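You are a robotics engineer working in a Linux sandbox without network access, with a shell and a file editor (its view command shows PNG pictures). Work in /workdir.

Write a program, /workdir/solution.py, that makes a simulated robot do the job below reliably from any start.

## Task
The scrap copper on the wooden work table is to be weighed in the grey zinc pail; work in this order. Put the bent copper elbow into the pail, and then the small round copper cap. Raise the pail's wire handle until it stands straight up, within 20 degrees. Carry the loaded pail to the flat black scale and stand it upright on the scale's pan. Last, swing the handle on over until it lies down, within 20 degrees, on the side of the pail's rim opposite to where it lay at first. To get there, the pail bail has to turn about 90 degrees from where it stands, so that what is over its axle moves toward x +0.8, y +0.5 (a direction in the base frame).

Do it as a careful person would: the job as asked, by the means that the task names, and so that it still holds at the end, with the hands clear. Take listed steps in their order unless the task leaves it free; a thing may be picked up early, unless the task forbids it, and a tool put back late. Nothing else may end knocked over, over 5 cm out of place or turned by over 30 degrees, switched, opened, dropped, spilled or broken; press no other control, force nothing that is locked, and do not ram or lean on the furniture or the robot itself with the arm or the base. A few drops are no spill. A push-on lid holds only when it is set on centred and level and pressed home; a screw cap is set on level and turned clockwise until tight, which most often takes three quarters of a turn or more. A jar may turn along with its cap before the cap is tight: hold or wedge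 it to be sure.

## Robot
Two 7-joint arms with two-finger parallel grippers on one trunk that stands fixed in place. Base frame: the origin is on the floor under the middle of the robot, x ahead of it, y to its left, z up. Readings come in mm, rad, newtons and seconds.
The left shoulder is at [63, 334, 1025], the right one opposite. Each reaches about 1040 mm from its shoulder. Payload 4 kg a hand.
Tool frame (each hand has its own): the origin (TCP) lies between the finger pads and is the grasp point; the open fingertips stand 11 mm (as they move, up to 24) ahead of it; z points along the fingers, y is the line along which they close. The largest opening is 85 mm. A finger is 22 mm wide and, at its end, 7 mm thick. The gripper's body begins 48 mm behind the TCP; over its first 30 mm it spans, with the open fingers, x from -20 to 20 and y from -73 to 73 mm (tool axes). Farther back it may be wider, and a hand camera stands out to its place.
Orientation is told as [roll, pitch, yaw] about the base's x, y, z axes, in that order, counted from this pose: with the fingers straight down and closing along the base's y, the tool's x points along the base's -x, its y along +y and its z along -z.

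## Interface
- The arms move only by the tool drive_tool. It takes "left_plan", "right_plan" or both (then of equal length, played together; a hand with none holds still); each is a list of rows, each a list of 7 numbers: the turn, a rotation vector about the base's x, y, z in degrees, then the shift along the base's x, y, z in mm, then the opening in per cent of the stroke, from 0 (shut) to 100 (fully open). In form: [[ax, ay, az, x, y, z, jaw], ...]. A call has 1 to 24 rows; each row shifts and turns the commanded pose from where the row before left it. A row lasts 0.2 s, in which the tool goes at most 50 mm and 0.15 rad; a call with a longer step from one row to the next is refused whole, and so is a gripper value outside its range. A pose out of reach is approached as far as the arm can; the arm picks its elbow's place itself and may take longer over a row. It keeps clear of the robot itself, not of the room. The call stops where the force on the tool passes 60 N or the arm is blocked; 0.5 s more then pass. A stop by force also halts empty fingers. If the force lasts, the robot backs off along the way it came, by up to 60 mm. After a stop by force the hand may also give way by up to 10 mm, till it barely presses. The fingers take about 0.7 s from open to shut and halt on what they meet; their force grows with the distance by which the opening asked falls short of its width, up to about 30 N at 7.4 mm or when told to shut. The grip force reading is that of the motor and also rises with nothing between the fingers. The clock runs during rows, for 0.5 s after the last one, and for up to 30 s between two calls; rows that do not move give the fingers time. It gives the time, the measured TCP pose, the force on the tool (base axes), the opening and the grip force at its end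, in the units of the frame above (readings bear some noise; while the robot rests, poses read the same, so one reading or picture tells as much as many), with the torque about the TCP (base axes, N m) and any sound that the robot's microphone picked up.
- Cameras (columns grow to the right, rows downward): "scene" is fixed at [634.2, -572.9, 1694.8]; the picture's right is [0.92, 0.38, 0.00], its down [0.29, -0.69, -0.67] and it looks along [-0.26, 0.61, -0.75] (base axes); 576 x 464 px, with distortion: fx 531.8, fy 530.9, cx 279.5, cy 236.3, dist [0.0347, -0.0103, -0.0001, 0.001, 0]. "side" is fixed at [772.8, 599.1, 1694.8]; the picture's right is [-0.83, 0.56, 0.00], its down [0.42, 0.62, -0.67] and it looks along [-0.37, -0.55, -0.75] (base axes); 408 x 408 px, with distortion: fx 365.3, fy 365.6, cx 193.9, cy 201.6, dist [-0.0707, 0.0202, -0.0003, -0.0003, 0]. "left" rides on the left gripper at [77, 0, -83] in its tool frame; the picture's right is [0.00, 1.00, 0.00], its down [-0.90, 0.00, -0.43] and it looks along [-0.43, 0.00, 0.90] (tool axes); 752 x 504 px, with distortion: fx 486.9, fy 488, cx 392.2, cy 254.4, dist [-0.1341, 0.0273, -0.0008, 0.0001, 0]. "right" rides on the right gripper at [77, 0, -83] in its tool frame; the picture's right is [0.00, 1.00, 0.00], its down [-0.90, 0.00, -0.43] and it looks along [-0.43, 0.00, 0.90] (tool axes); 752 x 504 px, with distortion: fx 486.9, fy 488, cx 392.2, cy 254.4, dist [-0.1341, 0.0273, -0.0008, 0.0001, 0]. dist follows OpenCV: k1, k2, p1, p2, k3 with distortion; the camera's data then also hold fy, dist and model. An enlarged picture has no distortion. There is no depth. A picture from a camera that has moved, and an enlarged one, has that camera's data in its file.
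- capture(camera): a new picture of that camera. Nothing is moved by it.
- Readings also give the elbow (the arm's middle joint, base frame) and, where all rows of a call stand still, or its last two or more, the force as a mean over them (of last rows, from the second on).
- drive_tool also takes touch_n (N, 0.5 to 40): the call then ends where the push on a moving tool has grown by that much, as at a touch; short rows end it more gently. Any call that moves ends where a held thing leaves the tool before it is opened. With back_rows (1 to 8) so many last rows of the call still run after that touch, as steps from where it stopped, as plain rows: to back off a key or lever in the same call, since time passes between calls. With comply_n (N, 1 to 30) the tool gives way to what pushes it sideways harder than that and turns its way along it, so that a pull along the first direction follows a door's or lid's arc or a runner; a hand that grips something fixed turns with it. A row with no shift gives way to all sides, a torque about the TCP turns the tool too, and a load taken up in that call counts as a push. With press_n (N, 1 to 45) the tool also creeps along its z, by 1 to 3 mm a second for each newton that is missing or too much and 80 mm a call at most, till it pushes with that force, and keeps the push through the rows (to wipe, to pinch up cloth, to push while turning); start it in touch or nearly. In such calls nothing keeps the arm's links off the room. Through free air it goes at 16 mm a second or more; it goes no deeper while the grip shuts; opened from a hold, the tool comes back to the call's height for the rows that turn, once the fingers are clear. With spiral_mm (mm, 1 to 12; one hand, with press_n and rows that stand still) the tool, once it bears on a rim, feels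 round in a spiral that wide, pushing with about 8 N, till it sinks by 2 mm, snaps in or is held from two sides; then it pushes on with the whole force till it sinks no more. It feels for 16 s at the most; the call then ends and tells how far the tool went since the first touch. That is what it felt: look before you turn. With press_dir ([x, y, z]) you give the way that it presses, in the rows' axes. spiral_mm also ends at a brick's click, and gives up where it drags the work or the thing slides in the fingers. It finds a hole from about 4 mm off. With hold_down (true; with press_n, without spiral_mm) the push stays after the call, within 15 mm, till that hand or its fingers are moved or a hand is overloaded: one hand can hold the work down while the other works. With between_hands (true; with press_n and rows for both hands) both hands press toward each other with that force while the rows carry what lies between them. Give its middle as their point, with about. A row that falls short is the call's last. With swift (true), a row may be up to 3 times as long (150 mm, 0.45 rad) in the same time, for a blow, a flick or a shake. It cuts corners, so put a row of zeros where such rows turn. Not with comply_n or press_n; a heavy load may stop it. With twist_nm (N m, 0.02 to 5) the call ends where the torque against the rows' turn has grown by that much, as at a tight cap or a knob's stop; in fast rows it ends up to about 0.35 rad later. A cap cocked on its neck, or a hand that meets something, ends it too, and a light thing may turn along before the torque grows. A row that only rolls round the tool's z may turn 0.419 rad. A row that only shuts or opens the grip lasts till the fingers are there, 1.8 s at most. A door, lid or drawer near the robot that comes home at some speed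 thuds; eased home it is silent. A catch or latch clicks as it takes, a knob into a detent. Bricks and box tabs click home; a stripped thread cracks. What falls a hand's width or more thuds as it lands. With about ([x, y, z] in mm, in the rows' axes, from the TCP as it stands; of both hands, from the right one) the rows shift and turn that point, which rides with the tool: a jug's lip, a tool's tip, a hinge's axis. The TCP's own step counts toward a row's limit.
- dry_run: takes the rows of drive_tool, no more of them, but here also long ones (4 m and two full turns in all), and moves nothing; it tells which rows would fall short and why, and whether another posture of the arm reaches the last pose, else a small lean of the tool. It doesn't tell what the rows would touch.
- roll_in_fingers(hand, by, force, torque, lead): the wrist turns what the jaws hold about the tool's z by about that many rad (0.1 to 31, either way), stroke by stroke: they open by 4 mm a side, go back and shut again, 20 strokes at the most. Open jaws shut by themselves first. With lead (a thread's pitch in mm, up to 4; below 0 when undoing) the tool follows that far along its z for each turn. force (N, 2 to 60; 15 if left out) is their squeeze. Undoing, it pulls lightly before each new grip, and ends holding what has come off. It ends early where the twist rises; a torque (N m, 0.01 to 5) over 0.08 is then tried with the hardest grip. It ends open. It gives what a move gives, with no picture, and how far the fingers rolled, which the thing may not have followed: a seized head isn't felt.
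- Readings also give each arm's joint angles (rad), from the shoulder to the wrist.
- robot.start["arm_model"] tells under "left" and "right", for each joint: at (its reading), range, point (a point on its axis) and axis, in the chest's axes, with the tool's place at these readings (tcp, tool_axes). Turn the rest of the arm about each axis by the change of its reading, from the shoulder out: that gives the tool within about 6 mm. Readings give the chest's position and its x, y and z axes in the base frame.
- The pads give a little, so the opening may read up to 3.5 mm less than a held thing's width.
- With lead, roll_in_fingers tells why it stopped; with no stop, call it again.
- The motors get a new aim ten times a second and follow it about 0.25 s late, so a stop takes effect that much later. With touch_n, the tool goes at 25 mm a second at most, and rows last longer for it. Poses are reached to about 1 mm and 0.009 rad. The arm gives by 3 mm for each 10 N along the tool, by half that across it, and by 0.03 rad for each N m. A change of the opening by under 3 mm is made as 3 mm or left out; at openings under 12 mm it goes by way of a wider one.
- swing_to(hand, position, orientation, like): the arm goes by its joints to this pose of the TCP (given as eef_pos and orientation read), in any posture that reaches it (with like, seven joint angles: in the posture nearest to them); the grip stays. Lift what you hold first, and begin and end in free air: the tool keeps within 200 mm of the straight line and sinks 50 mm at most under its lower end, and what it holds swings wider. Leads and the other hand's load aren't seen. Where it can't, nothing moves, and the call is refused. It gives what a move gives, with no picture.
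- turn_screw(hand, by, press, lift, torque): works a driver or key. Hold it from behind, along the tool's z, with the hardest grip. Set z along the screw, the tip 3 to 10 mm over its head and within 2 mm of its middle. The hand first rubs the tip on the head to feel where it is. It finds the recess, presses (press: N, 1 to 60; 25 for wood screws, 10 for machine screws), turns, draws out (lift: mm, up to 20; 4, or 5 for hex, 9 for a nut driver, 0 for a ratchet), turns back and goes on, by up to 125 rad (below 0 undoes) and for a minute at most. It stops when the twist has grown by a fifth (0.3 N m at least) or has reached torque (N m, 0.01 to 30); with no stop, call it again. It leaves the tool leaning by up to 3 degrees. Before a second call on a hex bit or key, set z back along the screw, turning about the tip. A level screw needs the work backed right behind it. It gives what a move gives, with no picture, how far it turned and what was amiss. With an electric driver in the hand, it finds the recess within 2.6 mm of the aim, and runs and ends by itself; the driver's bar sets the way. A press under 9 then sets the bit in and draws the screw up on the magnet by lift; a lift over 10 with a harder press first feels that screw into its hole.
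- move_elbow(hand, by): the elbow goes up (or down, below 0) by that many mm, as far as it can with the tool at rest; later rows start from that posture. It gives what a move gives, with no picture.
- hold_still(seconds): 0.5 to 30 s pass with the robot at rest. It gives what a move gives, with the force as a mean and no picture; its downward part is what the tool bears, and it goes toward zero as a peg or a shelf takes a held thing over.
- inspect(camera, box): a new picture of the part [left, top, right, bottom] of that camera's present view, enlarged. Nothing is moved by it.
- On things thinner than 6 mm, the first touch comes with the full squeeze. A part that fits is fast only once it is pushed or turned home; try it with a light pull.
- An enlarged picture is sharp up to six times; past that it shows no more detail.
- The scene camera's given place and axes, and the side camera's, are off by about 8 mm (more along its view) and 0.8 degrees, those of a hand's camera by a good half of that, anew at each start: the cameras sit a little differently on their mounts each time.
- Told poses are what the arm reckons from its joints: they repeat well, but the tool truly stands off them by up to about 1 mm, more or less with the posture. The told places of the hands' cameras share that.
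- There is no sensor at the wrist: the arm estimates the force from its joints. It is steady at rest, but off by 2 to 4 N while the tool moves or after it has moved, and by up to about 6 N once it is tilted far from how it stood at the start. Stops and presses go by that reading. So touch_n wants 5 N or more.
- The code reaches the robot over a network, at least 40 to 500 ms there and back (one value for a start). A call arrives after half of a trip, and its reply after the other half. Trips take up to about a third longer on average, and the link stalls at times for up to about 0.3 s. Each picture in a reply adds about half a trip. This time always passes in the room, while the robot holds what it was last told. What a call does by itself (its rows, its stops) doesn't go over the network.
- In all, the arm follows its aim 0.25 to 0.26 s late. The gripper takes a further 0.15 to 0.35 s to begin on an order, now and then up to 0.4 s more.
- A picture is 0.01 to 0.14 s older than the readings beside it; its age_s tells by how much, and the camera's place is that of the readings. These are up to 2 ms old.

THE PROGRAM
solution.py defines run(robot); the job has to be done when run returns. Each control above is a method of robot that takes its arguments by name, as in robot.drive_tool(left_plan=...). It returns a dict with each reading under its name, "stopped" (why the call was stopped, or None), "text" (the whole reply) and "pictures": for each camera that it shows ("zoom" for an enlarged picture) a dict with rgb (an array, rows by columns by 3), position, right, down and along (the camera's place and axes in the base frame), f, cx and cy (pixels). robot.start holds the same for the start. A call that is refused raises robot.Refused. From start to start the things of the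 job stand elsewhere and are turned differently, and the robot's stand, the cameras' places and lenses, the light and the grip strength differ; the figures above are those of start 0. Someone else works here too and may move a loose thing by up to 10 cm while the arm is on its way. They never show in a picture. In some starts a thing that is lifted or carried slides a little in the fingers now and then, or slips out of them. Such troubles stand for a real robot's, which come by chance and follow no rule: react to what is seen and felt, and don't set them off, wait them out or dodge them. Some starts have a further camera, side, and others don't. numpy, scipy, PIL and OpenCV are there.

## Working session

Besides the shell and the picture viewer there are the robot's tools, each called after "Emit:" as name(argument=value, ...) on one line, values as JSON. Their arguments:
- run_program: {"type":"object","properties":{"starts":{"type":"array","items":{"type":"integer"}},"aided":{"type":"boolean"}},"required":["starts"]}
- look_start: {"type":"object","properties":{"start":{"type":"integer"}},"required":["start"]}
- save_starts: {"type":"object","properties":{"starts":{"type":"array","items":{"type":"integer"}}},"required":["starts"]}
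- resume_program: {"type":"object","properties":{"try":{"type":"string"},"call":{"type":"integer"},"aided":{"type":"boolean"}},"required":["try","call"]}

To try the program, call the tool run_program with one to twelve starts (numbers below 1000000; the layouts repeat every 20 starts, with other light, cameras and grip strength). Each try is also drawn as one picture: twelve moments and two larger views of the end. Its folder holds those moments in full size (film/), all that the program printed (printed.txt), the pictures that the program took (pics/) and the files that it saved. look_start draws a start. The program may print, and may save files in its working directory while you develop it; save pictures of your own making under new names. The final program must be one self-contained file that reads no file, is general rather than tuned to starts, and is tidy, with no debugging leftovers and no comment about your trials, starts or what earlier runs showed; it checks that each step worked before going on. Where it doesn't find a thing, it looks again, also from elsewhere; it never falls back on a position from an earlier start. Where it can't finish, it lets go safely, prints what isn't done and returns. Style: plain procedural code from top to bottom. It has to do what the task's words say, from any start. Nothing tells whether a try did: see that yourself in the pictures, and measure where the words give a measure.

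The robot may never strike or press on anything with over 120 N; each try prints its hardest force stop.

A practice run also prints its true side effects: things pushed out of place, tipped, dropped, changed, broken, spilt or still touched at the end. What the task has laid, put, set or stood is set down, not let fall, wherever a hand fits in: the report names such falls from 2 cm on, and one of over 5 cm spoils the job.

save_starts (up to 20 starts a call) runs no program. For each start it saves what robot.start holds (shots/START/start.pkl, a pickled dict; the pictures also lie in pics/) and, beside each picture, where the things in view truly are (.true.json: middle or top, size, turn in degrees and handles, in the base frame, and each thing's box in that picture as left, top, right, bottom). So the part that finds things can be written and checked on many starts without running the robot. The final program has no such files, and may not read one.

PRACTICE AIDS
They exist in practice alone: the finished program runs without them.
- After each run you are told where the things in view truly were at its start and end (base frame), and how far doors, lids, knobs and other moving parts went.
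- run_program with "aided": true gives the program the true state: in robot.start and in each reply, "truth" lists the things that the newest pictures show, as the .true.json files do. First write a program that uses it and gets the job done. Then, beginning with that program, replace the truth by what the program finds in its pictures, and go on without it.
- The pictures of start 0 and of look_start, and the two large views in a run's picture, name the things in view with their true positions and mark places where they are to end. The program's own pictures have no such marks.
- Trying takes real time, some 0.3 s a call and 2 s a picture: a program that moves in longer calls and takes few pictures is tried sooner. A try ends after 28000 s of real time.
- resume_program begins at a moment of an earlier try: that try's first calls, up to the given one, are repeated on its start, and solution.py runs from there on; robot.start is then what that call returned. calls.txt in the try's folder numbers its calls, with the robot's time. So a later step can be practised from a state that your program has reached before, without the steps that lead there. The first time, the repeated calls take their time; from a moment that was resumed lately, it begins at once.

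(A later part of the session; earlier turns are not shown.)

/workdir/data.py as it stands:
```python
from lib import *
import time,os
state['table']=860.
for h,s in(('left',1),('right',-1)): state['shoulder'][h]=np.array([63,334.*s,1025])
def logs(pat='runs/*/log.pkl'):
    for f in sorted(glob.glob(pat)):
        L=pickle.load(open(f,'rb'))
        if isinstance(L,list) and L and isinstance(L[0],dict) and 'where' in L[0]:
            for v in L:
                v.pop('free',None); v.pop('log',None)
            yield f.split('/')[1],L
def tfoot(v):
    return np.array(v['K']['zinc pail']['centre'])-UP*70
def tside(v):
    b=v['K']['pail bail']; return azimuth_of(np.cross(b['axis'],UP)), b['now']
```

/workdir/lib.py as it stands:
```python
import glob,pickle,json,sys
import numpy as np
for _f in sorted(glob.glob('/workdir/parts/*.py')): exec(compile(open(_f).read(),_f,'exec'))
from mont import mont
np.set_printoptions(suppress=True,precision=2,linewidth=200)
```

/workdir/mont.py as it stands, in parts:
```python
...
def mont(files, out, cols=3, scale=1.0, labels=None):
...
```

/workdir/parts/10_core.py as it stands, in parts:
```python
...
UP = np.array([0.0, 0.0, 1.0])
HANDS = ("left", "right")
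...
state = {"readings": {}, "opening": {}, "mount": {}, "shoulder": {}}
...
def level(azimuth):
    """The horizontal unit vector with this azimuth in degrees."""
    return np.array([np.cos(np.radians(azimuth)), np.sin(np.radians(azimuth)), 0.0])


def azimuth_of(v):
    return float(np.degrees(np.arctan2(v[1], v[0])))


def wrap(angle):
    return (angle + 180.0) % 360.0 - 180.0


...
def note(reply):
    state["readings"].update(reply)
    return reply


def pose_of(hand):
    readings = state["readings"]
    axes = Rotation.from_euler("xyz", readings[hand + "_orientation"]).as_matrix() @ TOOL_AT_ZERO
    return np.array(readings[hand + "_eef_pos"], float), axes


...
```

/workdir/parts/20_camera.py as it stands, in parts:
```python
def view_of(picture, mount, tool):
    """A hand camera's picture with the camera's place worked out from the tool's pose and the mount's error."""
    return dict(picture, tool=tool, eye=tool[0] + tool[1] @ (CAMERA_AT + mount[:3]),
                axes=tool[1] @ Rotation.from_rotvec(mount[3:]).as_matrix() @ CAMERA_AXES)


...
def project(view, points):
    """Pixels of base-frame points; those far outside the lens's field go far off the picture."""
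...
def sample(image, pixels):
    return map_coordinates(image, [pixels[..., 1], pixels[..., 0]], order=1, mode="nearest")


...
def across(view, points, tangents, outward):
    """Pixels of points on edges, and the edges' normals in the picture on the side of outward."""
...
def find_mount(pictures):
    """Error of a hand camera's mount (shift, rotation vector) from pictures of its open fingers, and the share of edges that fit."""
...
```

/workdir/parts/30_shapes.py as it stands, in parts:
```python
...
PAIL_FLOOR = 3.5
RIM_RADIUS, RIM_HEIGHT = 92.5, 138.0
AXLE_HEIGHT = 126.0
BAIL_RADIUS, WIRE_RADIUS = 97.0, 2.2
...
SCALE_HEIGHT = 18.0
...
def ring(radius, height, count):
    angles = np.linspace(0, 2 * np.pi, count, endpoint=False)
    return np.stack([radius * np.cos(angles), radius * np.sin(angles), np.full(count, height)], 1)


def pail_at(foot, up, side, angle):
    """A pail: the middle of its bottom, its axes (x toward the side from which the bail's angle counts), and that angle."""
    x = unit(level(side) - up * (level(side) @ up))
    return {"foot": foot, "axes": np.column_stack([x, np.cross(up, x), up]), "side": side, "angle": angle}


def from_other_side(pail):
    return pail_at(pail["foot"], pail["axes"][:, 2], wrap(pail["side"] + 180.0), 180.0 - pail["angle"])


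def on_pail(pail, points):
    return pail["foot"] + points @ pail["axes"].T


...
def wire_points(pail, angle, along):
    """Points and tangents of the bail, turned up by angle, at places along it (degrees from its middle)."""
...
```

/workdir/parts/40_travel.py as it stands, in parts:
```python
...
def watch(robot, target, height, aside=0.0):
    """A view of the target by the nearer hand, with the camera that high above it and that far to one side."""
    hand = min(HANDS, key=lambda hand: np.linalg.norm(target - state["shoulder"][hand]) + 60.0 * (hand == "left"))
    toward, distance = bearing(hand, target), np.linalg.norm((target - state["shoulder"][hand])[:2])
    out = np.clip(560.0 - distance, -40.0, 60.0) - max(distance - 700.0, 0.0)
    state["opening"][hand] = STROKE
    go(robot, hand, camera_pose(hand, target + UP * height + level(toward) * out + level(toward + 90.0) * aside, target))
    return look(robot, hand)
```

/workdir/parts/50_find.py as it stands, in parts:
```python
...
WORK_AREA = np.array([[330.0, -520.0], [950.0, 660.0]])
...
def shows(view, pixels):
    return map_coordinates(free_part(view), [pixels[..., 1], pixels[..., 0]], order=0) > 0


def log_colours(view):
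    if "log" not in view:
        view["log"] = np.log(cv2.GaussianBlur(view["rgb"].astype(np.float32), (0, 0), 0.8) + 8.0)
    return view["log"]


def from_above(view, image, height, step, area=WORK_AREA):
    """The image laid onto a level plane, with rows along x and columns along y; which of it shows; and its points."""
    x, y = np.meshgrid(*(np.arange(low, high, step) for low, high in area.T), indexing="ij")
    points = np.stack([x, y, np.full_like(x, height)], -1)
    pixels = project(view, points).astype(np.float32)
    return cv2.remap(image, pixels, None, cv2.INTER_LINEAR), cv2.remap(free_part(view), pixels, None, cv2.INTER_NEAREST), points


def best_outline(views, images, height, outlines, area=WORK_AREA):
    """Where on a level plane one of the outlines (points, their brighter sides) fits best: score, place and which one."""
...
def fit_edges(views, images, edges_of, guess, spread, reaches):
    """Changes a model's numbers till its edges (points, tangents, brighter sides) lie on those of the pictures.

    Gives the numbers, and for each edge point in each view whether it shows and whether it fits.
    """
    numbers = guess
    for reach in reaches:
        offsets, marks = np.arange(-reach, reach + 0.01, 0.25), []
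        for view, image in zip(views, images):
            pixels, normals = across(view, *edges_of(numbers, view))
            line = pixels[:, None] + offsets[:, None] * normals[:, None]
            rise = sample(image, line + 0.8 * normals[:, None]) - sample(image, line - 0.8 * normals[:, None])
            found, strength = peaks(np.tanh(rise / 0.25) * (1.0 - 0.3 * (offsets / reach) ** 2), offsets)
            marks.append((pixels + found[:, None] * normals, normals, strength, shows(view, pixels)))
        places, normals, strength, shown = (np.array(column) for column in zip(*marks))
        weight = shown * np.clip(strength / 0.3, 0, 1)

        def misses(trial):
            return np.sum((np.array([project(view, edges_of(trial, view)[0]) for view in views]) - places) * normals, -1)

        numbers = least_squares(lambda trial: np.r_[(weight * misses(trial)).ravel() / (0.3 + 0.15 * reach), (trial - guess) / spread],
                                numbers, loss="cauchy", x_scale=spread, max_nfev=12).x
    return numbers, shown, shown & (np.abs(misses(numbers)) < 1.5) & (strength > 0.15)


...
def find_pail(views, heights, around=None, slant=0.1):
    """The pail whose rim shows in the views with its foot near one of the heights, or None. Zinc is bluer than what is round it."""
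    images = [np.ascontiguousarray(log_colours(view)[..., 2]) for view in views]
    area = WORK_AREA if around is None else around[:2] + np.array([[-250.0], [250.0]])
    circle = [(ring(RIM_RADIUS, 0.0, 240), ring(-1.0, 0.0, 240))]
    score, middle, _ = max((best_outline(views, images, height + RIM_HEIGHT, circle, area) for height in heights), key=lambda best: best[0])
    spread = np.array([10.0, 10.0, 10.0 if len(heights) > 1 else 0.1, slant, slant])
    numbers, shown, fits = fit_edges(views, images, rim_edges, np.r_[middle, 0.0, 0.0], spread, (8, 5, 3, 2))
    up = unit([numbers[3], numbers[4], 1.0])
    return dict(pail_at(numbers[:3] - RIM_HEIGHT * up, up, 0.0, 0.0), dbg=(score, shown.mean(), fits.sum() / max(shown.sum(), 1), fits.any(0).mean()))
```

View /workdir/view/log.png

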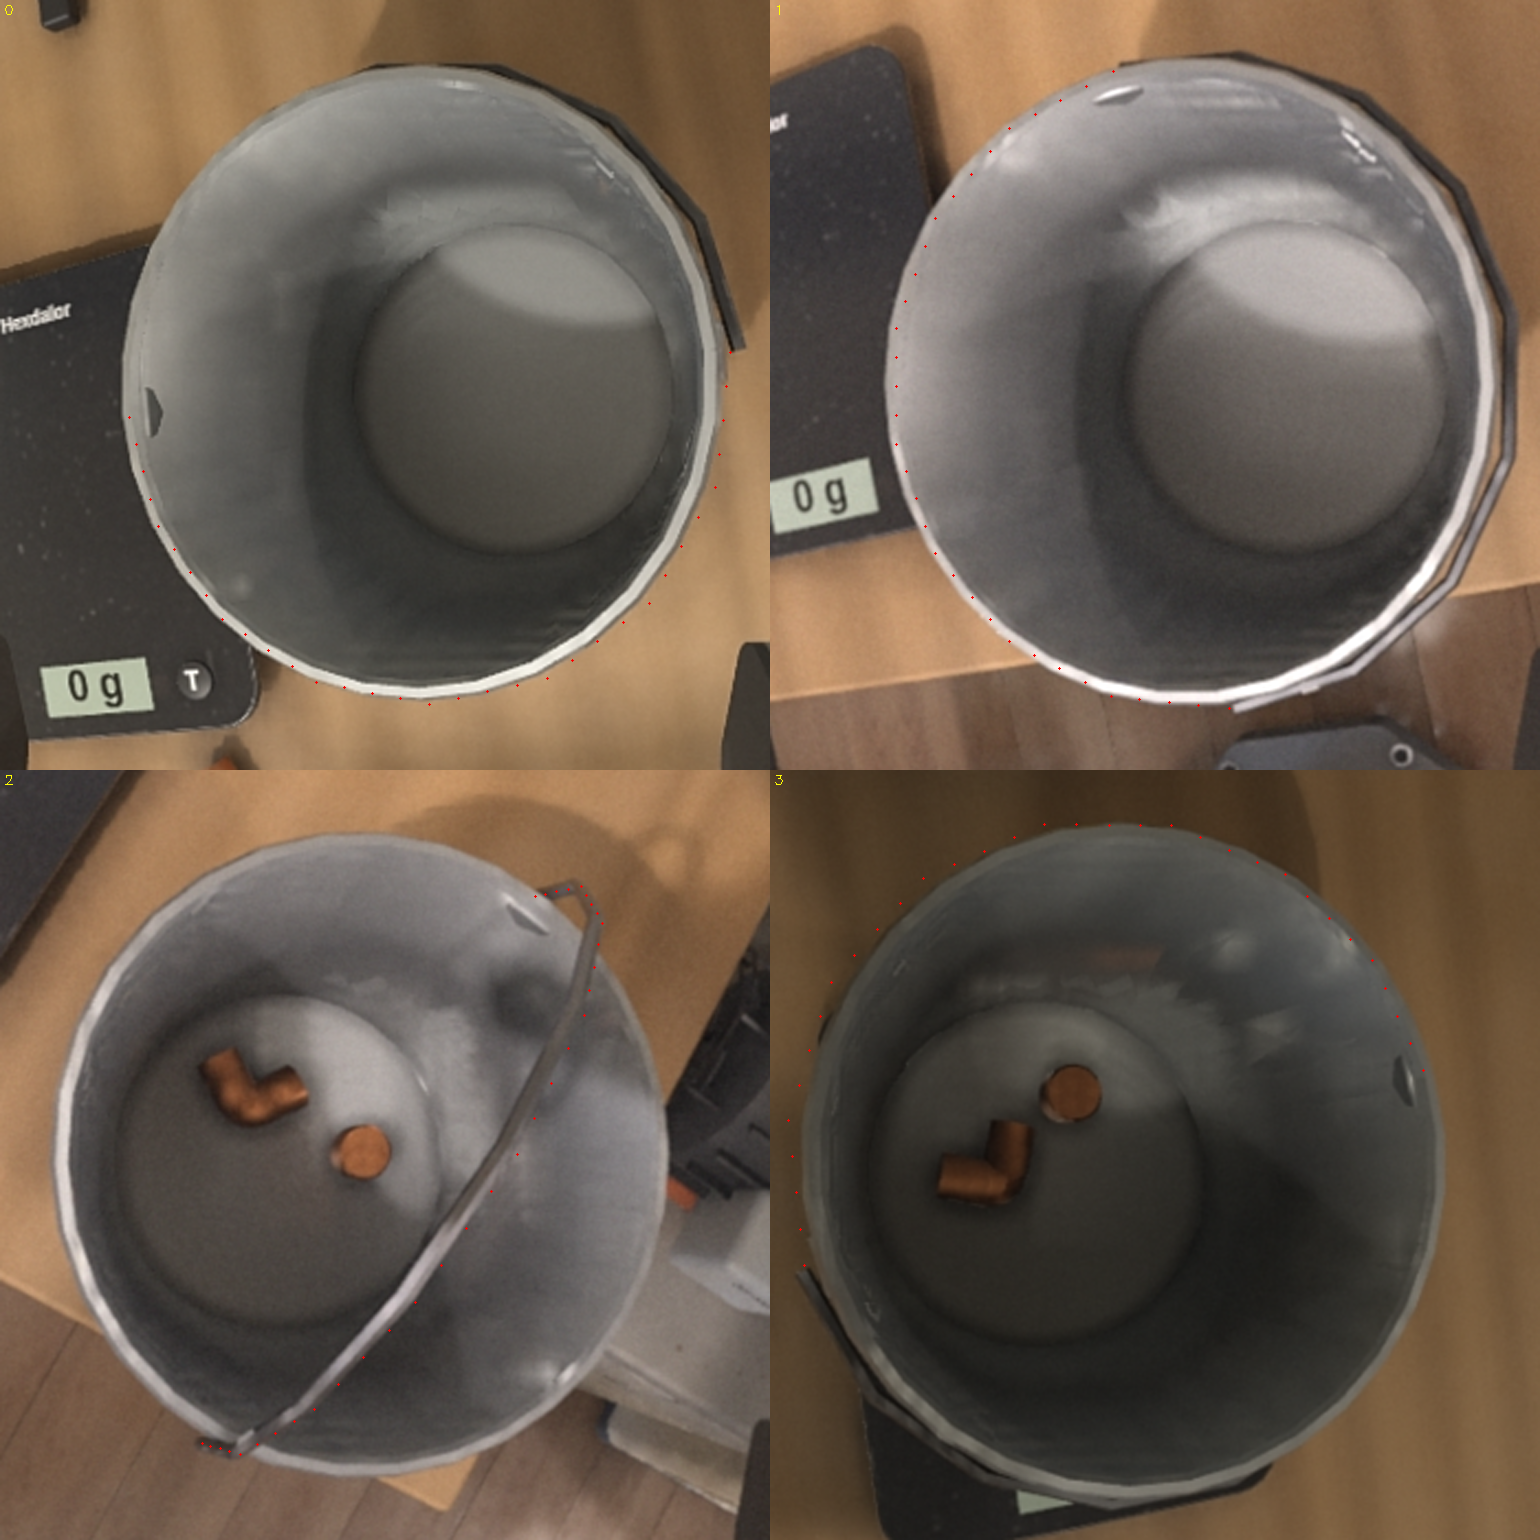

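```bash
cd /workdir && sed -i "s/azimuth_of(np.cross(b\['axis'\],UP)), b\['now'\]/azimuth_of(np.cross(UP,b['axis'])), b['now']/" data.py && cat >> parts/50_find.py <<'EOF'


def edge_field(view, blur):
    """For each pixel the direction across its edge as a vector of twice the angle, of length 1 on any clear edge."""
    down, right = np.gradient(log_colours(view), axis=(0, 1))
    field = np.stack([(right ** 2 - down ** 2).mean(2), 2 * (right * down).mean(2)])
    return [cv2.GaussianBlur(part, (0, 0), blur) for part in field / (np.linalg.norm(field, axis=0) + 0.03 ** 2)]


def bail_scores(views, pails, blur):
    """For each of the pails, which differ in their bails alone, how much of the wire that should show does so."""
    along = np.arange(-88.5, 89.0, 3.0)
    wires = np.array([wire_points(pail, pail["angle"], along) for pail in pails])
    points, tangents = wires[:, 0].reshape(-1, 3), wires[:, 1].reshape(-1, 3)
    up, rim = pails[0]["axes"][:, 2], on_pail(pails[0], UP * RIM_HEIGHT)
    scores = 0.0
    for view in views:
        field = edge_field(view, blur)
        aside = np.cross(tangents, view["eye"] - points)
        aside *= WIRE_RADIUS / np.linalg.norm(aside, axis=1)[:, None]
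        for border in (points + aside, points - aside):
            pixels, normals = across(view, border, tangents, aside)
            sight, depth = view["eye"] - border, (rim - border) @ up
            past_rim = np.linalg.norm(border + sight * (depth / (sight @ up))[:, None] - rim, axis=1) - RIM_RADIUS
            counts = shows(view, pixels) * np.maximum(np.clip(past_rim - 0.8, 0, 1), depth < -10.0)
            answer = sample(field[0], pixels) * (normals[:, 0] ** 2 - normals[:, 1] ** 2) + sample(field[1], pixels) * 2 * normals.prod(1)
            scores = scores + (counts * (answer - 0.25)).reshape(len(pails), -1).sum(1)
    return scores


def find_bail(views, pail):
    """The pail with the side and angle of its bail, which lies or else stands about upright; None if that does not show."""
    def pails_for(sides, angles):
        return [pail_at(pail["foot"], pail["axes"][:, 2], side, angle) for side, angle in product(sides, angles)]

    found = []
    for pails, blur in ((pails_for(np.arange(-180.0, 180.0, 2.0), [0.0]), 0.5), (pails_for(np.arange(0.0, 180.0, 3.0), np.arange(60.0, 121.0, 2.0)), 2.5)):
        rough = pails[bail_scores(views, pails, blur).argmax()]
        steps = np.arange(-3.0, 3.1, 0.5)
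        pails = pails_for(rough["side"] + steps, rough["angle"] + steps if rough["angle"] else [0.0])
        scores = bail_scores(views, pails, 0.5)
        found.append((scores.max(), pails[scores.argmax()]))
    return dict(max(found, key=lambda one: one[0])[1], dbg=[f[0] for f in found])
EOF
cat > t.py <<'EOF'
from data import *
for name,L in logs():
    i=0
    while i<len(L)-1:
        if L[i]['where'].startswith('watch/study') and L[i+1]['where'].startswith('watch/study'):
            p=find_pail(L[i:i+2],860+np.arange(-40,61,10.),tfoot(L[i]),0.001)
            t=time.time(); b=find_bail(L[i:i+2],p); t=time.time()-t
            side,now=tside(L[i])
            if abs(wrap(b['side']-side))>90: b=dict(from_other_side(b),dbg=b['dbg'])
            P=[pail_at(p['foot'],UP,s,0) for s in np.arange(-180,180,2.)]; sc=bail_scores(L[i:i+2],P,0.5); far=np.abs(wrap(np.arange(-180,180,2.)-np.arange(-180,180,2.)[sc.argmax()]))
            print(name,i,round(side),now,'err',round(wrap(b['side']-side),1),round(b['angle']-now,1),np.array(b['dbg']),'alt',sc[far>10].max().round(1),sc[far>40].max().round(1),round(t,2)); i+=2
        else: i+=1
EOF
python t.py
```

```text
011_start0 1 -147 -0.0 err -0.2 0.0 [ 51.52 -15.96] alt 44.0 37.2 0.47
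011_start0 10 -147 -0.0 err -0.2 0.0 [ 52.09 -18.35] alt 43.7 36.2 0.46
011_start0 13 -147 91.2 err -0.2 -0.2 [-9.51 85.15] alt -9.5 -10.2 0.47
011_start0 19 -147 92.2 err 0.3 -0.2 [-5.45 96.68] alt -5.4 -6.0 0.46
011_start0 22 -147 180.0 err 0.3 0.0 [ 30.95 -11.15] alt 24.8 22.5 0.46
012_start1 1 103 -0.0 err 0.2 0.0 [31.87 -0.98] alt 40.6 34.6 0.43
012_start1 10 103 -0.0 err 0.2 0.0 [34.31 -1.37] alt 40.8 35.7 0.42
012_start1 13 103 91.5 err -0.3 0.0 [ -5.51 113.18] alt -5.8 -5.8 0.43
012_start1 19 103 90.9 err 0.2 0.1 [ -6.41 103.45] alt -6.7 -9.0 0.43
012_start1 22 103 180.0 err 0.7 0.0 [ 41.83 -16.  ] alt 35.3 27.6 0.44
012_start11 1 41 -0.0 err 0.2 0.0 [ 29.62 -10.73] alt 24.1 16.0 0.44
012_start11 10 41 -0.0 err 0.2 0.0 [39.56 12.04] alt 40.1 40.1 0.44
012_start11 13 41 90.1 err 0.2 1.9 [-5.52 82.4 ] alt 1.0 1.0 0.43
012_start11 19 42 92.0 err -0.2 0.0 [ -3.57 108.72] alt -3.6 -3.6 0.43
012_start11 22 42 180.0 err 1.2 0.0 [ 43.6  -14.91] alt 41.2 35.7 0.45
012_start16 1 -64 -0.0 err -0.6 0.0 [ 30.1  -10.66] alt 30.5 23.0 0.43
012_start16 20 -64 -0.0 err -0.6 0.0 [ 30.19 -10.62] alt 31.5 25.0 0.44
012_start16 23 -64 91.0 err -0.6 1.0 [-7.26 84.53] alt 3.9 2.7 0.43
012_start16 29 -64 87.2 err -0.1 0.3 [-1.98 95.5 ] alt -1.1 -2.5 0.45
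012_start16 32 -64 180.0 err -0.0 0.0 [ 49.72 -13.83] alt 45.0 42.9 0.44
012_start3 1 10 -0.0 err 0.8 0.0 [ 28.12 -13.3 ] alt 24.4 17.3 0.47
012_start3 10 10 -0.0 err -0.2 0.0 [31.06 -7.77] alt 24.8 18.0 0.46
012_start3 13 10 86.0 err 0.1 1.0 [-7.31 88.09] alt -1.4 -2.1 0.46
012_start3 19 10 95.6 err -0.4 -1.1 [-4.07 88.86] alt 14.7 13.5 0.45
012_start3 22 10 180.0 err -0.4 0.0 [ 49.32 -18.15] alt 36.6 30.7 0.49
012_start5 1 -5 -0.0 err 0.6 0.0 [29.01 -6.36] alt 19.0 17.0 0.45
012_start5 10 -5 -0.0 err -0.4 0.0 [26.9  -8.28] alt 25.9 19.0 0.45
012_start8 1 -92 -0.0 err -0.3 0.0 [43.03 -6.76] alt 38.9 32.5 0.44
012_start8 10 -92 -0.0 err 0.2 0.0 [37.46 -8.59] alt 37.8 32.2 0.45
012_start8 13 -92 91.0 err -0.3 0.0 [-8.65 91.77] alt -8.9 -9.1 0.47
012_start8 19 -92 89.4 err 0.3 0.6 [ 2.05 98.1 ] alt 3.4 2.1 0.47
012_start8 22 -92 180.0 err 0.3 0.0 [ 30.18 -12.9 ] alt 27.0 22.1 0.49
```

```bash
cd /workdir && python - <<'EOF'
s=open('parts/50_find.py').read()
old=s[s.index("        numbers = least_squares(lambda trial: np.r_[(weight"):s.index("    return numbers, shown, shown &")]
new='''        def residuals(trial):
            scaled = (weight * misses(trial)).ravel() / (0.3 + 0.15 * reach)
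            return np.r_[np.sign(scaled) * np.sqrt(np.log1p(scaled ** 2)), (trial - guess) / spread]

        numbers = least_squares(residuals, numbers, x_scale=spread, max_nfev=12).x
'''
s=s.replace(old,new).replace("10.0 if len(heights) > 1 else 0.1, slant, slant])","10.0 if len(heights) > 1 else 0.01, slant, slant])")
open('parts/50_find.py','w').write(s)
s=open('parts/40_travel.py').read()
s=s.replace("out = np.clip(560.0 - distance, -40.0, 60.0) - max(distance - 700.0, 0.0)","out = 50.0 if distance < 520.0 else -60.0 - max(distance - 700.0, 0.0)")
open('parts/40_travel.py','w').write(s)
EOF
cat > t.py <<'EOF'
from data import *
E=[]
for name,L in logs():
    i=0
    while i<len(L)-1:
        if L[i]['where'].startswith('watch/study') and L[i+1]['where'].startswith('watch/study'):
            p=find_pail(L[i:i+2],860+np.arange(-40,61,10.),tfoot(L[i]),1e-5)
            b=find_bail(L[i:i+2],p); E.append(p['foot']-tfoot(L[i]))
            side,now=tside(L[i])
            if abs(wrap(b['side']-side))>90: b=dict(from_other_side(b),dbg=b['dbg'])
            S=np.arange(-180,180,2.); sc=bail_scores(L[i:i+2],[pail_at(p['foot'],UP,s,0) for s in S],0.5); far=np.abs(wrap(S-S[sc.argmax()]))
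            if now in(0,180): print(name,i,round(side),now,E[-1],round(p['dbg'][2],2),'err',round(wrap(b['side']-side),1),np.array(b['dbg']),'alt',sc[far>10].max().round(1),sc[far>40].max().round(1),sc[far>100].max().round(1))
            i+=2
        else: i+=1
print(np.median(E,0),np.std(E,0),np.abs(E).max(0))
EOF
python t.py
```

```text
011_start0 1 -147 -0.0 [-0.45 -0.38  1.19] 0.91 err -0.2 [ 51.78 -16.07] alt 43.1 36.1 12.9
011_start0 10 -147 -0.0 [-0.63 -0.    1.46] 0.88 err -0.2 [ 52.13 -18.39] alt 43.5 35.9 12.1
011_start0 22 -147 180.0 [0.17 0.42 0.75] 0.98 err 0.8 [ 31.53 -12.52] alt 24.8 21.4 6.9
012_start1 1 103 -0.0 [-0.72  0.99  1.53] 0.93 err 0.2 [39.47 -0.91] alt 34.4 29.4 11.6
012_start1 10 103 -0.0 [-0.95  0.47  0.06] 0.9 err 0.2 [36.97 -2.62] alt 31.4 27.4 14.7
012_start1 22 103 180.0 [-0.37  0.39 -0.41] 0.86 err 0.7 [ 41.87 -16.01] alt 34.7 27.2 6.4
012_start11 1 41 -0.0 [-1.06  0.52  0.25] 0.99 err 0.2 [ 32.26 -10.16] alt 25.8 21.9 7.7
012_start11 10 41 -0.0 [-0.91  0.45  0.66] 1.0 err -0.3 [34.    6.68] alt 30.1 30.1 20.8
012_start11 22 42 180.0 [ 0.26 -0.03  0.7 ] 0.97 err 1.2 [ 45.03 -13.71] alt 41.8 33.3 12.9
012_start16 1 -64 -0.0 [-0.35 -0.24  0.89] 0.98 err -0.1 [35.83 -8.13] alt 32.1 27.8 12.5
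012_start16 20 -64 -0.0 [-0.49 -0.5   1.  ] 1.0 err -0.1 [34.87 -9.76] alt 29.4 26.0 11.5
012_start16 32 -64 180.0 [1.2  0.98 0.56] 0.96 err -0.0 [ 50.13 -13.95] alt 44.2 37.6 16.9
012_start3 1 10 -0.0 [0.5  0.98 0.59] 0.99 err 0.8 [ 29.08 -10.2 ] alt 22.1 16.8 6.8
012_start3 10 10 -0.0 [0.36 0.93 0.44] 1.0 err 0.3 [32.32 -5.26] alt 25.7 19.3 6.5
012_start3 22 10 180.0 [ 0.2  -1.65  1.44] 0.96 err -0.4 [ 51.22 -17.76] alt 42.4 37.0 15.8
012_start5 1 -5 -0.0 [1.27 0.35 1.92] 0.98 err 0.6 [28.83 -7.67] alt 22.9 18.0 9.2
012_start5 10 -5 -0.0 [ 1.17 -0.07  1.41] 0.96 err 0.1 [ 28.09 -10.06] alt 21.1 14.2 4.8
012_start8 1 -92 -0.0 [ 0.55 -0.3   0.36] 0.98 err -0.3 [49.17 -8.25] alt 42.7 38.3 14.4
012_start8 10 -92 -0.0 [ 0.29 -0.17  0.86] 0.96 err 0.2 [ 47.46 -10.13] alt 42.0 35.7 13.5
012_start8 22 -92 180.0 [ 0.17 -0.01  0.53] 0.96 err 0.3 [ 30.19 -12.93] alt 27.1 22.0 11.2
[0.14 0.35 0.61] [0.68 0.66 0.61] [1.32 1.65 1.92]
```

```bash
cd /workdir && sed -i 's/RIM_RADIUS, RIM_HEIGHT = 92.5, 138.0/RIM_RADIUS, RIM_HEIGHT = 92.5, 138.5/' parts/30_shapes.py && cat >> parts/50_find.py <<'EOF'


SCALE_BODY = (-128.0, 92.0, 85.0)
SCALE_DISPLAY = (-115.7, -91.0, 30.3)


def box_edges(back, front, half_width, corner, spacing):
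    """Points on the sides of a rectangle, short of its corners, and the outward directions there."""
    xs, ys = np.arange(back + corner, front - corner, spacing), np.arange(corner - half_width, half_width - corner, spacing)
    rows = [(x, s * half_width, 0, 0, s, 0) for x in xs for s in (-1, 1)]
    rows += [(x, y, 0, s, 0, 0) for y in ys for x, s in ((back, -1), (front, 1))]
    return np.array(rows).reshape(-1, 2, 3).swapaxes(0, 1)


def find_scale(view):
    """The middle of the scale's pan and the scale's axes, from its dark outline and its light display; or None."""
    body, display = box_edges(*SCALE_BODY, 14.0, 5.0), box_edges(*SCALE_DISPLAY, 2.0, 1.5)
    points, brighter = np.vstack([body[0], display[0]]), np.vstack([body[1], -display[1]])
    on_body = np.arange(len(points)) < len(body[0])
    image, top = np.ascontiguousarray(log_colours(view)[..., 1]), state["table"] + SCALE_HEIGHT

    def axes_of(yaw):
        return np.column_stack([level(yaw), level(yaw + 90.0), UP])

    def edges_of(numbers, view):
        places, normals = np.r_[numbers[:2], top] + points @ axes_of(numbers[2]).T, brighter @ axes_of(numbers[2]).T
        facing = on_body & (np.sum((view["eye"] - places) * normals, 1) > 0)
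        return places - np.outer(facing, UP) * (SCALE_HEIGHT - 3.0), np.cross(UP, normals), normals

    yaws = np.arange(-180.0, 180.0, 4.0)
    score, pan, which = best_outline([view], [image], top, [(points @ axes_of(yaw).T, brighter @ axes_of(yaw).T) for yaw in yaws])
    numbers, shown, fits = fit_edges([view], [image], edges_of, np.r_[pan[:2], yaws[which]], np.array([10.0, 10.0, 4.0]), (6, 4, 2))
    return {"pan": np.r_[numbers[:2], top], "axes": axes_of(numbers[2]), "dbg": (score, shown[0, on_body].mean(), fits[0, on_body].mean(), shown[0, ~on_body].mean(), fits[0, ~on_body].mean())}
EOF
cat > t.py <<'EOF'
from data import *
for name,L in logs():
    for i,v in enumerate(L):
        if i in (1,2,3) or (v['where'].startswith('carry') and v['opening']>10):
            t=time.time(); s=find_scale(v); t=time.time()-t
            print(name,i,v['where'][:10],s['pan']-v['K'].get('kitchen scale pan',{'top':0})['top'],round(azimuth_of(s['axes'][:,0]),1),np.array(s['dbg']),round(t,2))
EOF
python t.py
```

```text
011_start0 1 watch/stud [-0.76 -5.04  0.  ] -2.2 [0.67 0.4  0.28 1.   1.  ] 1.62
011_start0 2 watch/stud [-0.46 -1.83  0.  ] -0.7 [0.68 1.   0.71 1.   1.  ] 1.83
011_start0 3 search [ 0.02 -0.18  0.  ] -0.2 [0.79 1.   0.82 1.   1.  ] 1.64
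011_start0 18 carry_pail [-1.33 -5.63  0.  ] -3.1 [0.6 1.  0.6 1.  1. ] 1.58
012_start1 1 watch/stud [-1.99 -5.77  0.  ] 0.1 [0.53 0.33 0.3  0.75 0.58] 1.54
012_start1 2 watch/stud [-282.2  -218.03    0.  ] 90.0 [0.51 0.5  0.26 1.   0.59] 1.66
012_start1 3 search [-1.62  0.16  0.  ] 0.0 [0.75 1.   0.83 1.   1.  ] 1.57
012_start1 18 carry_pail [-1.58 -0.52  0.  ] -0.3 [0.65 1.   0.57 1.   1.  ] 1.62
012_start11 1 watch/stud [-2.2  -4.62  0.  ] -0.1 [0.52 0.65 0.38 0.52 0.37] 1.65
012_start11 2 watch/stud [-25.17  -1.75   0.  ] 179.2 [0.42 0.79 0.38 1.   0.67] 1.68
012_start11 3 search [0.36 0.04 0.  ] 0.4 [0.82 1.   0.85 1.   1.  ] 1.56
012_start11 18 carry_pail [-2.96 -5.68  0.  ] -2.0 [0.6 1.  0.7 1.  1. ] 1.52
012_start16 1 watch/stud [-0.81 -3.37  0.  ] -1.9 [0.69 0.54 0.35 1.   1.  ] 1.54
012_start16 2 watch/stud [-0.81 -0.75  0.  ] -0.6 [0.53 0.88 0.5  0.62 0.62] 1.55
012_start16 3 search [0.84 1.77 0.  ] 0.0 [0.82 1.   0.79 1.   1.  ] 1.57
012_start16 28 carry_pail [0.21 0.69 0.  ] -0.3 [0.66 1.   0.5  1.   1.  ] 1.51
012_start3 1 watch/stud [-1.32 -4.12  0.  ] 0.1 [0.54 0.71 0.4  0.65 0.48] 1.52
012_start3 2 watch/stud [ 271.42 -134.15    0.  ] -88.3 [0.47 0.54 0.04 0.83 0.83] 1.54
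012_start3 3 search [ 2.25 -1.9   0.  ] -0.0 [0.81 1.   0.81 1.   1.  ] 1.54
012_start3 18 carry_pail [ 2.82 -1.97  0.  ] -0.1 [0.69 1.   0.55 1.   1.  ] 1.65
012_start5 1 watch/stud [-0.64 -4.42  0.  ] 0.0 [0.65 0.63 0.42 1.   0.69] 1.54
012_start5 2 watch/stud [0.93 0.48 0.  ] -0.4 [0.62 0.85 0.5  1.   1.  ] 1.56
012_start5 3 search [-0.2  -1.59  0.  ] -0.1 [0.73 1.   0.8  1.   1.  ] 1.54
012_start8 1 watch/stud [ 0.15 -4.16  0.  ] -2.2 [0.7  0.5  0.33 1.   1.  ] 1.62
012_start8 2 watch/stud [ 0.98 -2.19  0.  ] -0.9 [0.67 1.   0.69 1.   1.  ] 1.55
012_start8 3 search [-0.39  0.61  0.  ] 0.3 [0.73 1.   0.9  1.   1.  ] 1.54
012_start8 18 carry_pail [-0.36  0.02  0.  ] 0.1 [0.64 1.   0.57 1.   1.  ] 1.59
```

```bash
cd /workdir && cat > t.py <<'EOF'
from data import *
ims=[]
for name,L in logs():
    for i,v in enumerate(L):
        if v['where'].startswith('pick_up') and not (name=='012_start16' and 6<i<15):
            n='copper elbow' if v['K']['copper elbow']['centre'][2]<871 else 'pipe cap'
            c=np.array(v['K'][n]['centre']); area=c[:2]+np.array([[-45.],[45.]])
            lg=log_colours(v)
            rgb,_,_=from_above(v,v['rgb'],872,0.5,area); f,_,_=from_above(v,lg,872,0.5,area)
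            ref=np.median(f.reshape(-1,3),0); d=f-ref
            g=lambda a:cv2.applyColorMap(np.clip(128+a*400,0,255).astype(np.uint8),cv2.COLORMAP_JET)
            ims.append(np.vstack([rgb[:,:,::-1],g(d[...,0]-d[...,1]),g(d[...,1]-d[...,2])]))
            print(name,n,(ref[0]-ref[1]).round(2),(ref[1]-ref[2]).round(2),ref[1].round(2))
mont(ims,'view/log.png',7,1.0)
EOF
python t.py
```

```text
011_start0 copper elbow 0.24 0.3 4.57
011_start0 pipe cap 0.25 0.34 4.59
012_start1 copper elbow 0.25 0.29 5.0
012_start1 pipe cap 0.25 0.28 5.04
012_start11 copper elbow 0.27 0.3 4.8
012_start11 pipe cap 0.26 0.3 4.85
012_start16 copper elbow 0.28 0.32 4.73
012_start16 copper elbow 0.28 0.37 4.67
012_start16 pipe cap 0.25 0.34 4.85
012_start3 copper elbow 0.24 0.34 4.84
012_start3 pipe cap 0.24 0.34 4.8
012_start5 copper elbow 0.25 0.32 4.84
012_start5 pipe cap 0.23 0.34 4.95
012_start8 copper elbow 0.28 0.31 4.86
012_start8 pipe cap 0.25 0.28 5.12
```

View /workdir/view/log.png

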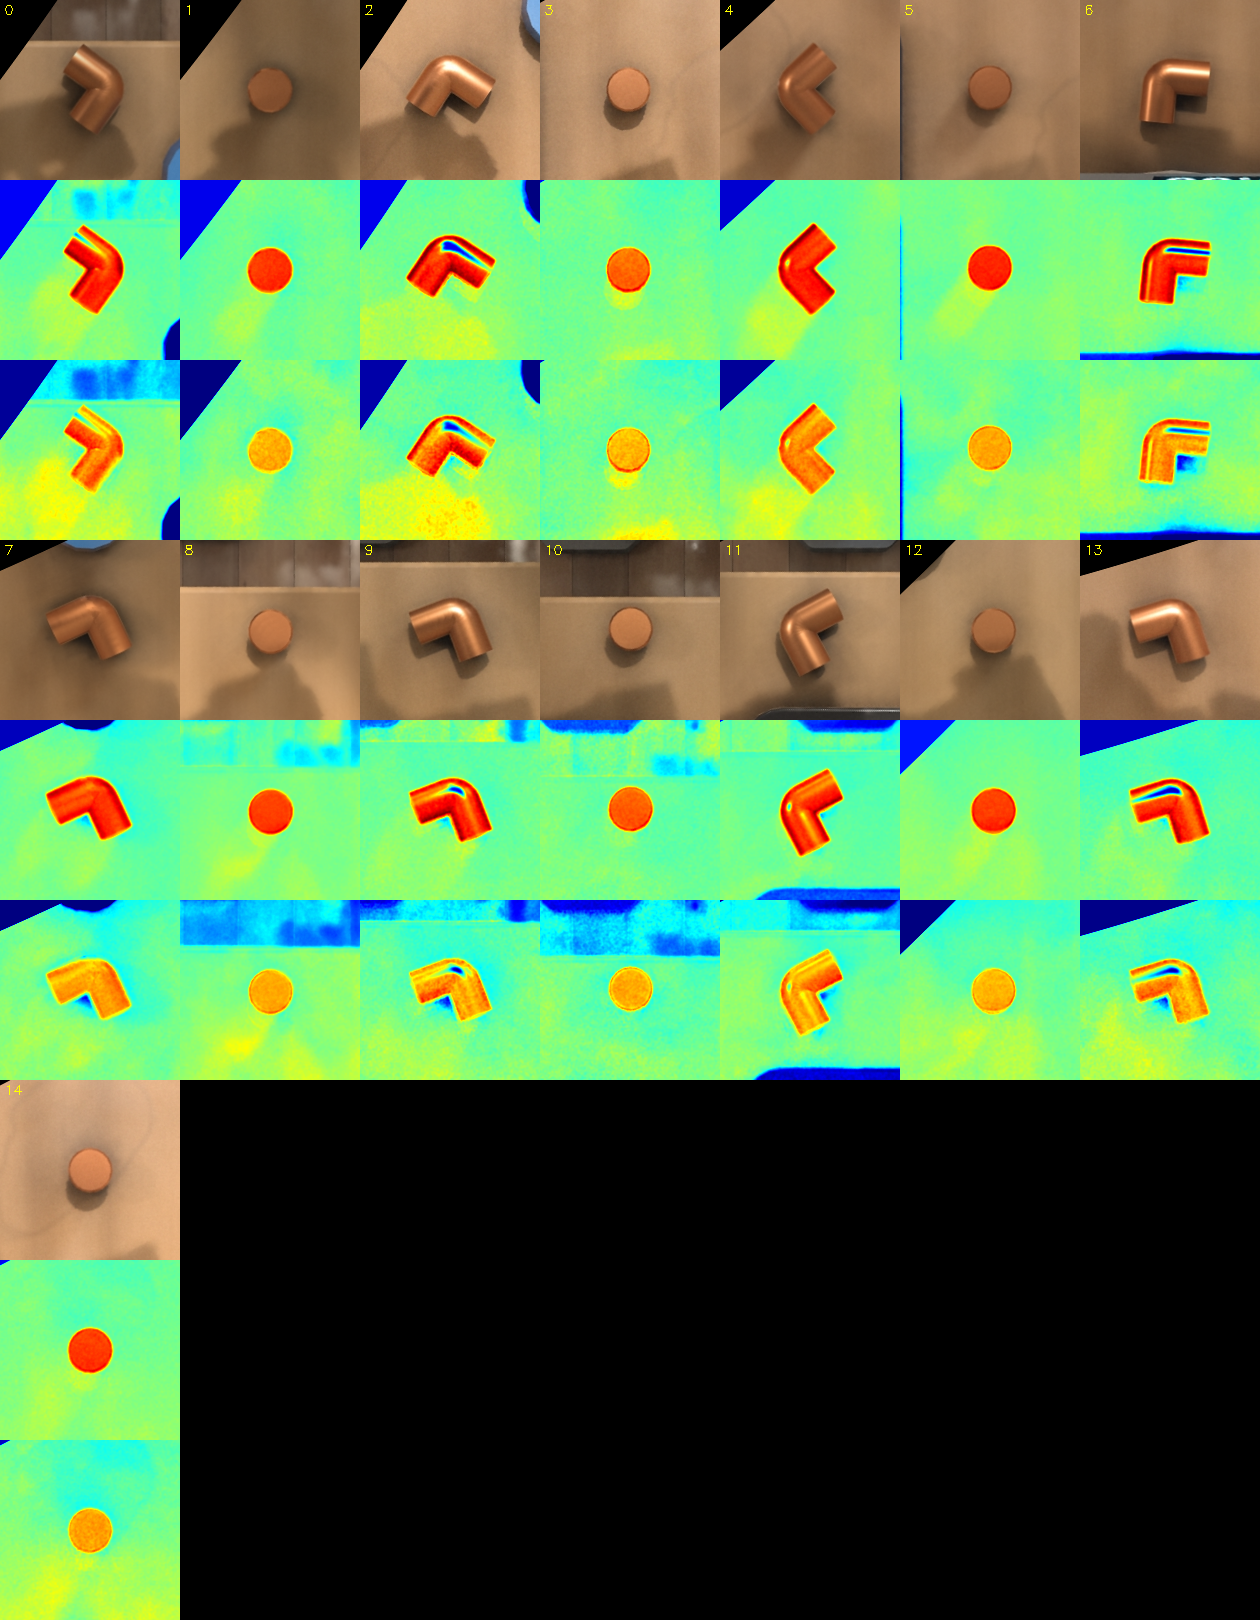

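```bash
cd /workdir && cat >> parts/50_find.py <<'EOF'


def tints(view, height, area):
    """Redness and yellowness on a level plane, 1 mm a pixel, less those of the wood; which of it shows; and its points."""
    colours = log_colours(view)
    tint = colours[..., :2] - colours[..., 1:]
    woody = (tint[..., 0] > 0.12) & (tint[..., 1] > 0.22)
    flat, valid, points = from_above(view, tint - np.median(tint[woody], axis=0) if woody.any() else tint, height, 1.0, area)
    return flat, valid > 0, points


def disc(size):
    return cv2.getStructuringElement(cv2.MORPH_ELLIPSE, (size, size))


def copper_pieces(view, support, area=WORK_AREA, redder=0.11):
    """The coppery patches of fitting size that lie on a level plane, each named by its size."""
    tint, valid, points = tints(view, support + 12.0, area)
    mask = ((tint[..., 0] > redder) & (tint[..., 1] > redder - 0.16) & valid).astype(np.uint8)
    mask = cv2.morphologyEx(cv2.morphologyEx(mask, cv2.MORPH_CLOSE, disc(9)), cv2.MORPH_OPEN, disc(5))
    foreign = valid & ((np.abs(tint[..., 0]) > 0.11) | (tint[..., 1] < -0.2))
    pieces = []
    for contour in cv2.findContours(mask, cv2.RETR_EXTERNAL, cv2.CHAIN_APPROX_NONE)[0]:
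        centre, sides, angle = cv2.minAreaRect(contour)
        short, long = sorted(sides)
        if short < 11.0 or long < 17.0 or long > 66.0:
            continue
        own = cv2.fillConvexPoly(np.zeros_like(mask), cv2.convexHull(contour), 1)
        distance = cv2.distanceTransform(1 - own, cv2.DIST_L2, 3)
        if not valid[distance < 3].all():
            continue
        foot = np.r_[area[0] + centre[::-1], support]
        slant = np.linalg.norm((view["eye"] - foot)[:2]) / (view["eye"][2] - support)
        name = "elbow" if short > 27.5 or long - 15.0 * slant > 29.0 else "cap"
        closings = np.arange(0.0, 180.0, 15.0) if name == "cap" and long - short < 3.0 else (-angle, 90.0 - angle)
        outline = points[contour[::4, 0, 1], contour[::4, 0, 0]] - UP * 12.0
        band = valid & (distance > 3) & (distance < 25)
        near = foreign & (distance > 4) & (distance < 70)
        pieces.append({"name": name, "foot": foot, "outline": outline, "area": cv2.contourArea(contour),
                       "widths": [(closing, np.ptp(outline @ level(closing)) + 1.0) for closing in closings],
                       "neighbours": points[::3, ::3][near[::3, ::3]] + UP * 3.0,
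                       "on_wood": 1.0 - foreign[band].mean(), "dbg": (short, long, slant, np.median(tint[own > 0], 0))})
    return pieces
EOF
cat > t.py <<'EOF'
from data import *
rows={'copper elbow':[],'pipe cap':[]}
def check(tag,v,K):
    t=time.time(); P=copper_pieces(v,860.); t=time.time()-t
    pf=np.array(K['zinc pail']['centre']) if 'zinc pail' in K else np.zeros(3)
    used=set()
    for n,short in(('copper elbow','elbow'),('pipe cap','cap')):
        if n not in K: continue
        c=np.array(K[n]['centre'])
        d=[np.linalg.norm((p['foot']-c)[:2]) for p in P]
        if c[2]>870.5:
            continue
        px=project(v,c+ring(22,0,8))
        if d and min(d)<20:
            p=P[int(np.argmin(d))]; used.add(id(p)); rows[n].append((min(d),p['area'],*p['dbg'][:3],p['on_wood'],*p['dbg'][3]))
            if p['name']!=short: print(tag,'misnamed',n,p['dbg'])
        elif shows(v,px).all(): print(tag,'missed',n,c,px.mean(0))
    for p in P:
        if id(p) not in used and p['on_wood']>0.25: print(tag,'false',p['name'],p['foot'],round(p['on_wood'],2),p['dbg'])
for name,L in logs():
    for i,v in enumerate(L):
        if v['where'].startswith(('pick_up','search','watch/search')) or i<3: check(f'{name} {i}',v,v['K'])
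for s in range(40):
    st=pickle.load(open(f'shots/{s}/start.pkl','rb')); note(st); K={}
    for f in sorted(glob.glob(f'shots/{s}/pics/*.true.json')):
        for t in json.load(open(f))['things']: K[t['name']]=t
    for h in HANDS:
        v=dict(view_of(st['pictures'][h],find_mount([st['pictures'][h]])[0],pose_of(h)),opening=85.)
        check(f'shot {s} {h}',v,K)
for n in rows: print(n,len(rows[n]),np.percentile(rows[n],[0,5,50,95,100],axis=0),sep='\n')
EOF
python t.py
```

```text
012_start16 2 missed copper elbow [600. 471. 869.] [ 13.74 246.39]
shot 6 left missed copper elbow [472. 399. 869.] [727.49 230.22]
shot 7 right missed copper elbow [585. 194. 869.] [726.31 361.05]
shot 23 right false cap [ 516.16 -346.77  860.  ] 0.29 (22.0207576751709, 32.76689147949219, np.float64(0.7482495613137355), array([0.34, 0.05], dtype=float32))
shot 26 right false cap [ 522.5 -365.5  860. ] 0.31 (27.0, 39.0, np.float64(0.7978990530289293), array([0.33, 0.09], dtype=float32))
shot 36 right false cap [ 524.5 -333.5  860. ] 0.27 (25.0, 37.0, np.float64(0.7517679801862275), array([0.32, 0.09], dtype=float32))
copper elbow
85
[[   0.2   673.5    27.91   32.97    0.03    0.78    0.15    0.07]
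 [   0.45  735.5    29.09   33.25    0.04    0.92    0.17    0.07]
 [   2.5   888.5    33.94   38.77    0.56    1.      0.21    0.12]
 [   6.75 1117.4    38.06   49.06    1.23    1.      0.23    0.17]
 [   8.19 1234.5    40.6    58.03    1.45    1.      0.23    0.23]]
pipe cap
87
[[  0.   355.    20.    21.     0.03   0.86   0.15   0.09]
 [  0.5  362.7   21.    22.     0.06   0.94   0.18   0.09]
 [  3.54 511.    21.91  29.     0.58   1.     0.21   0.12]
 [  6.34 681.    22.75  36.72   1.18   1.     0.23   0.18]
 [  8.51 744.    24.    43.     1.63   1.     0.23   0.25]]
```

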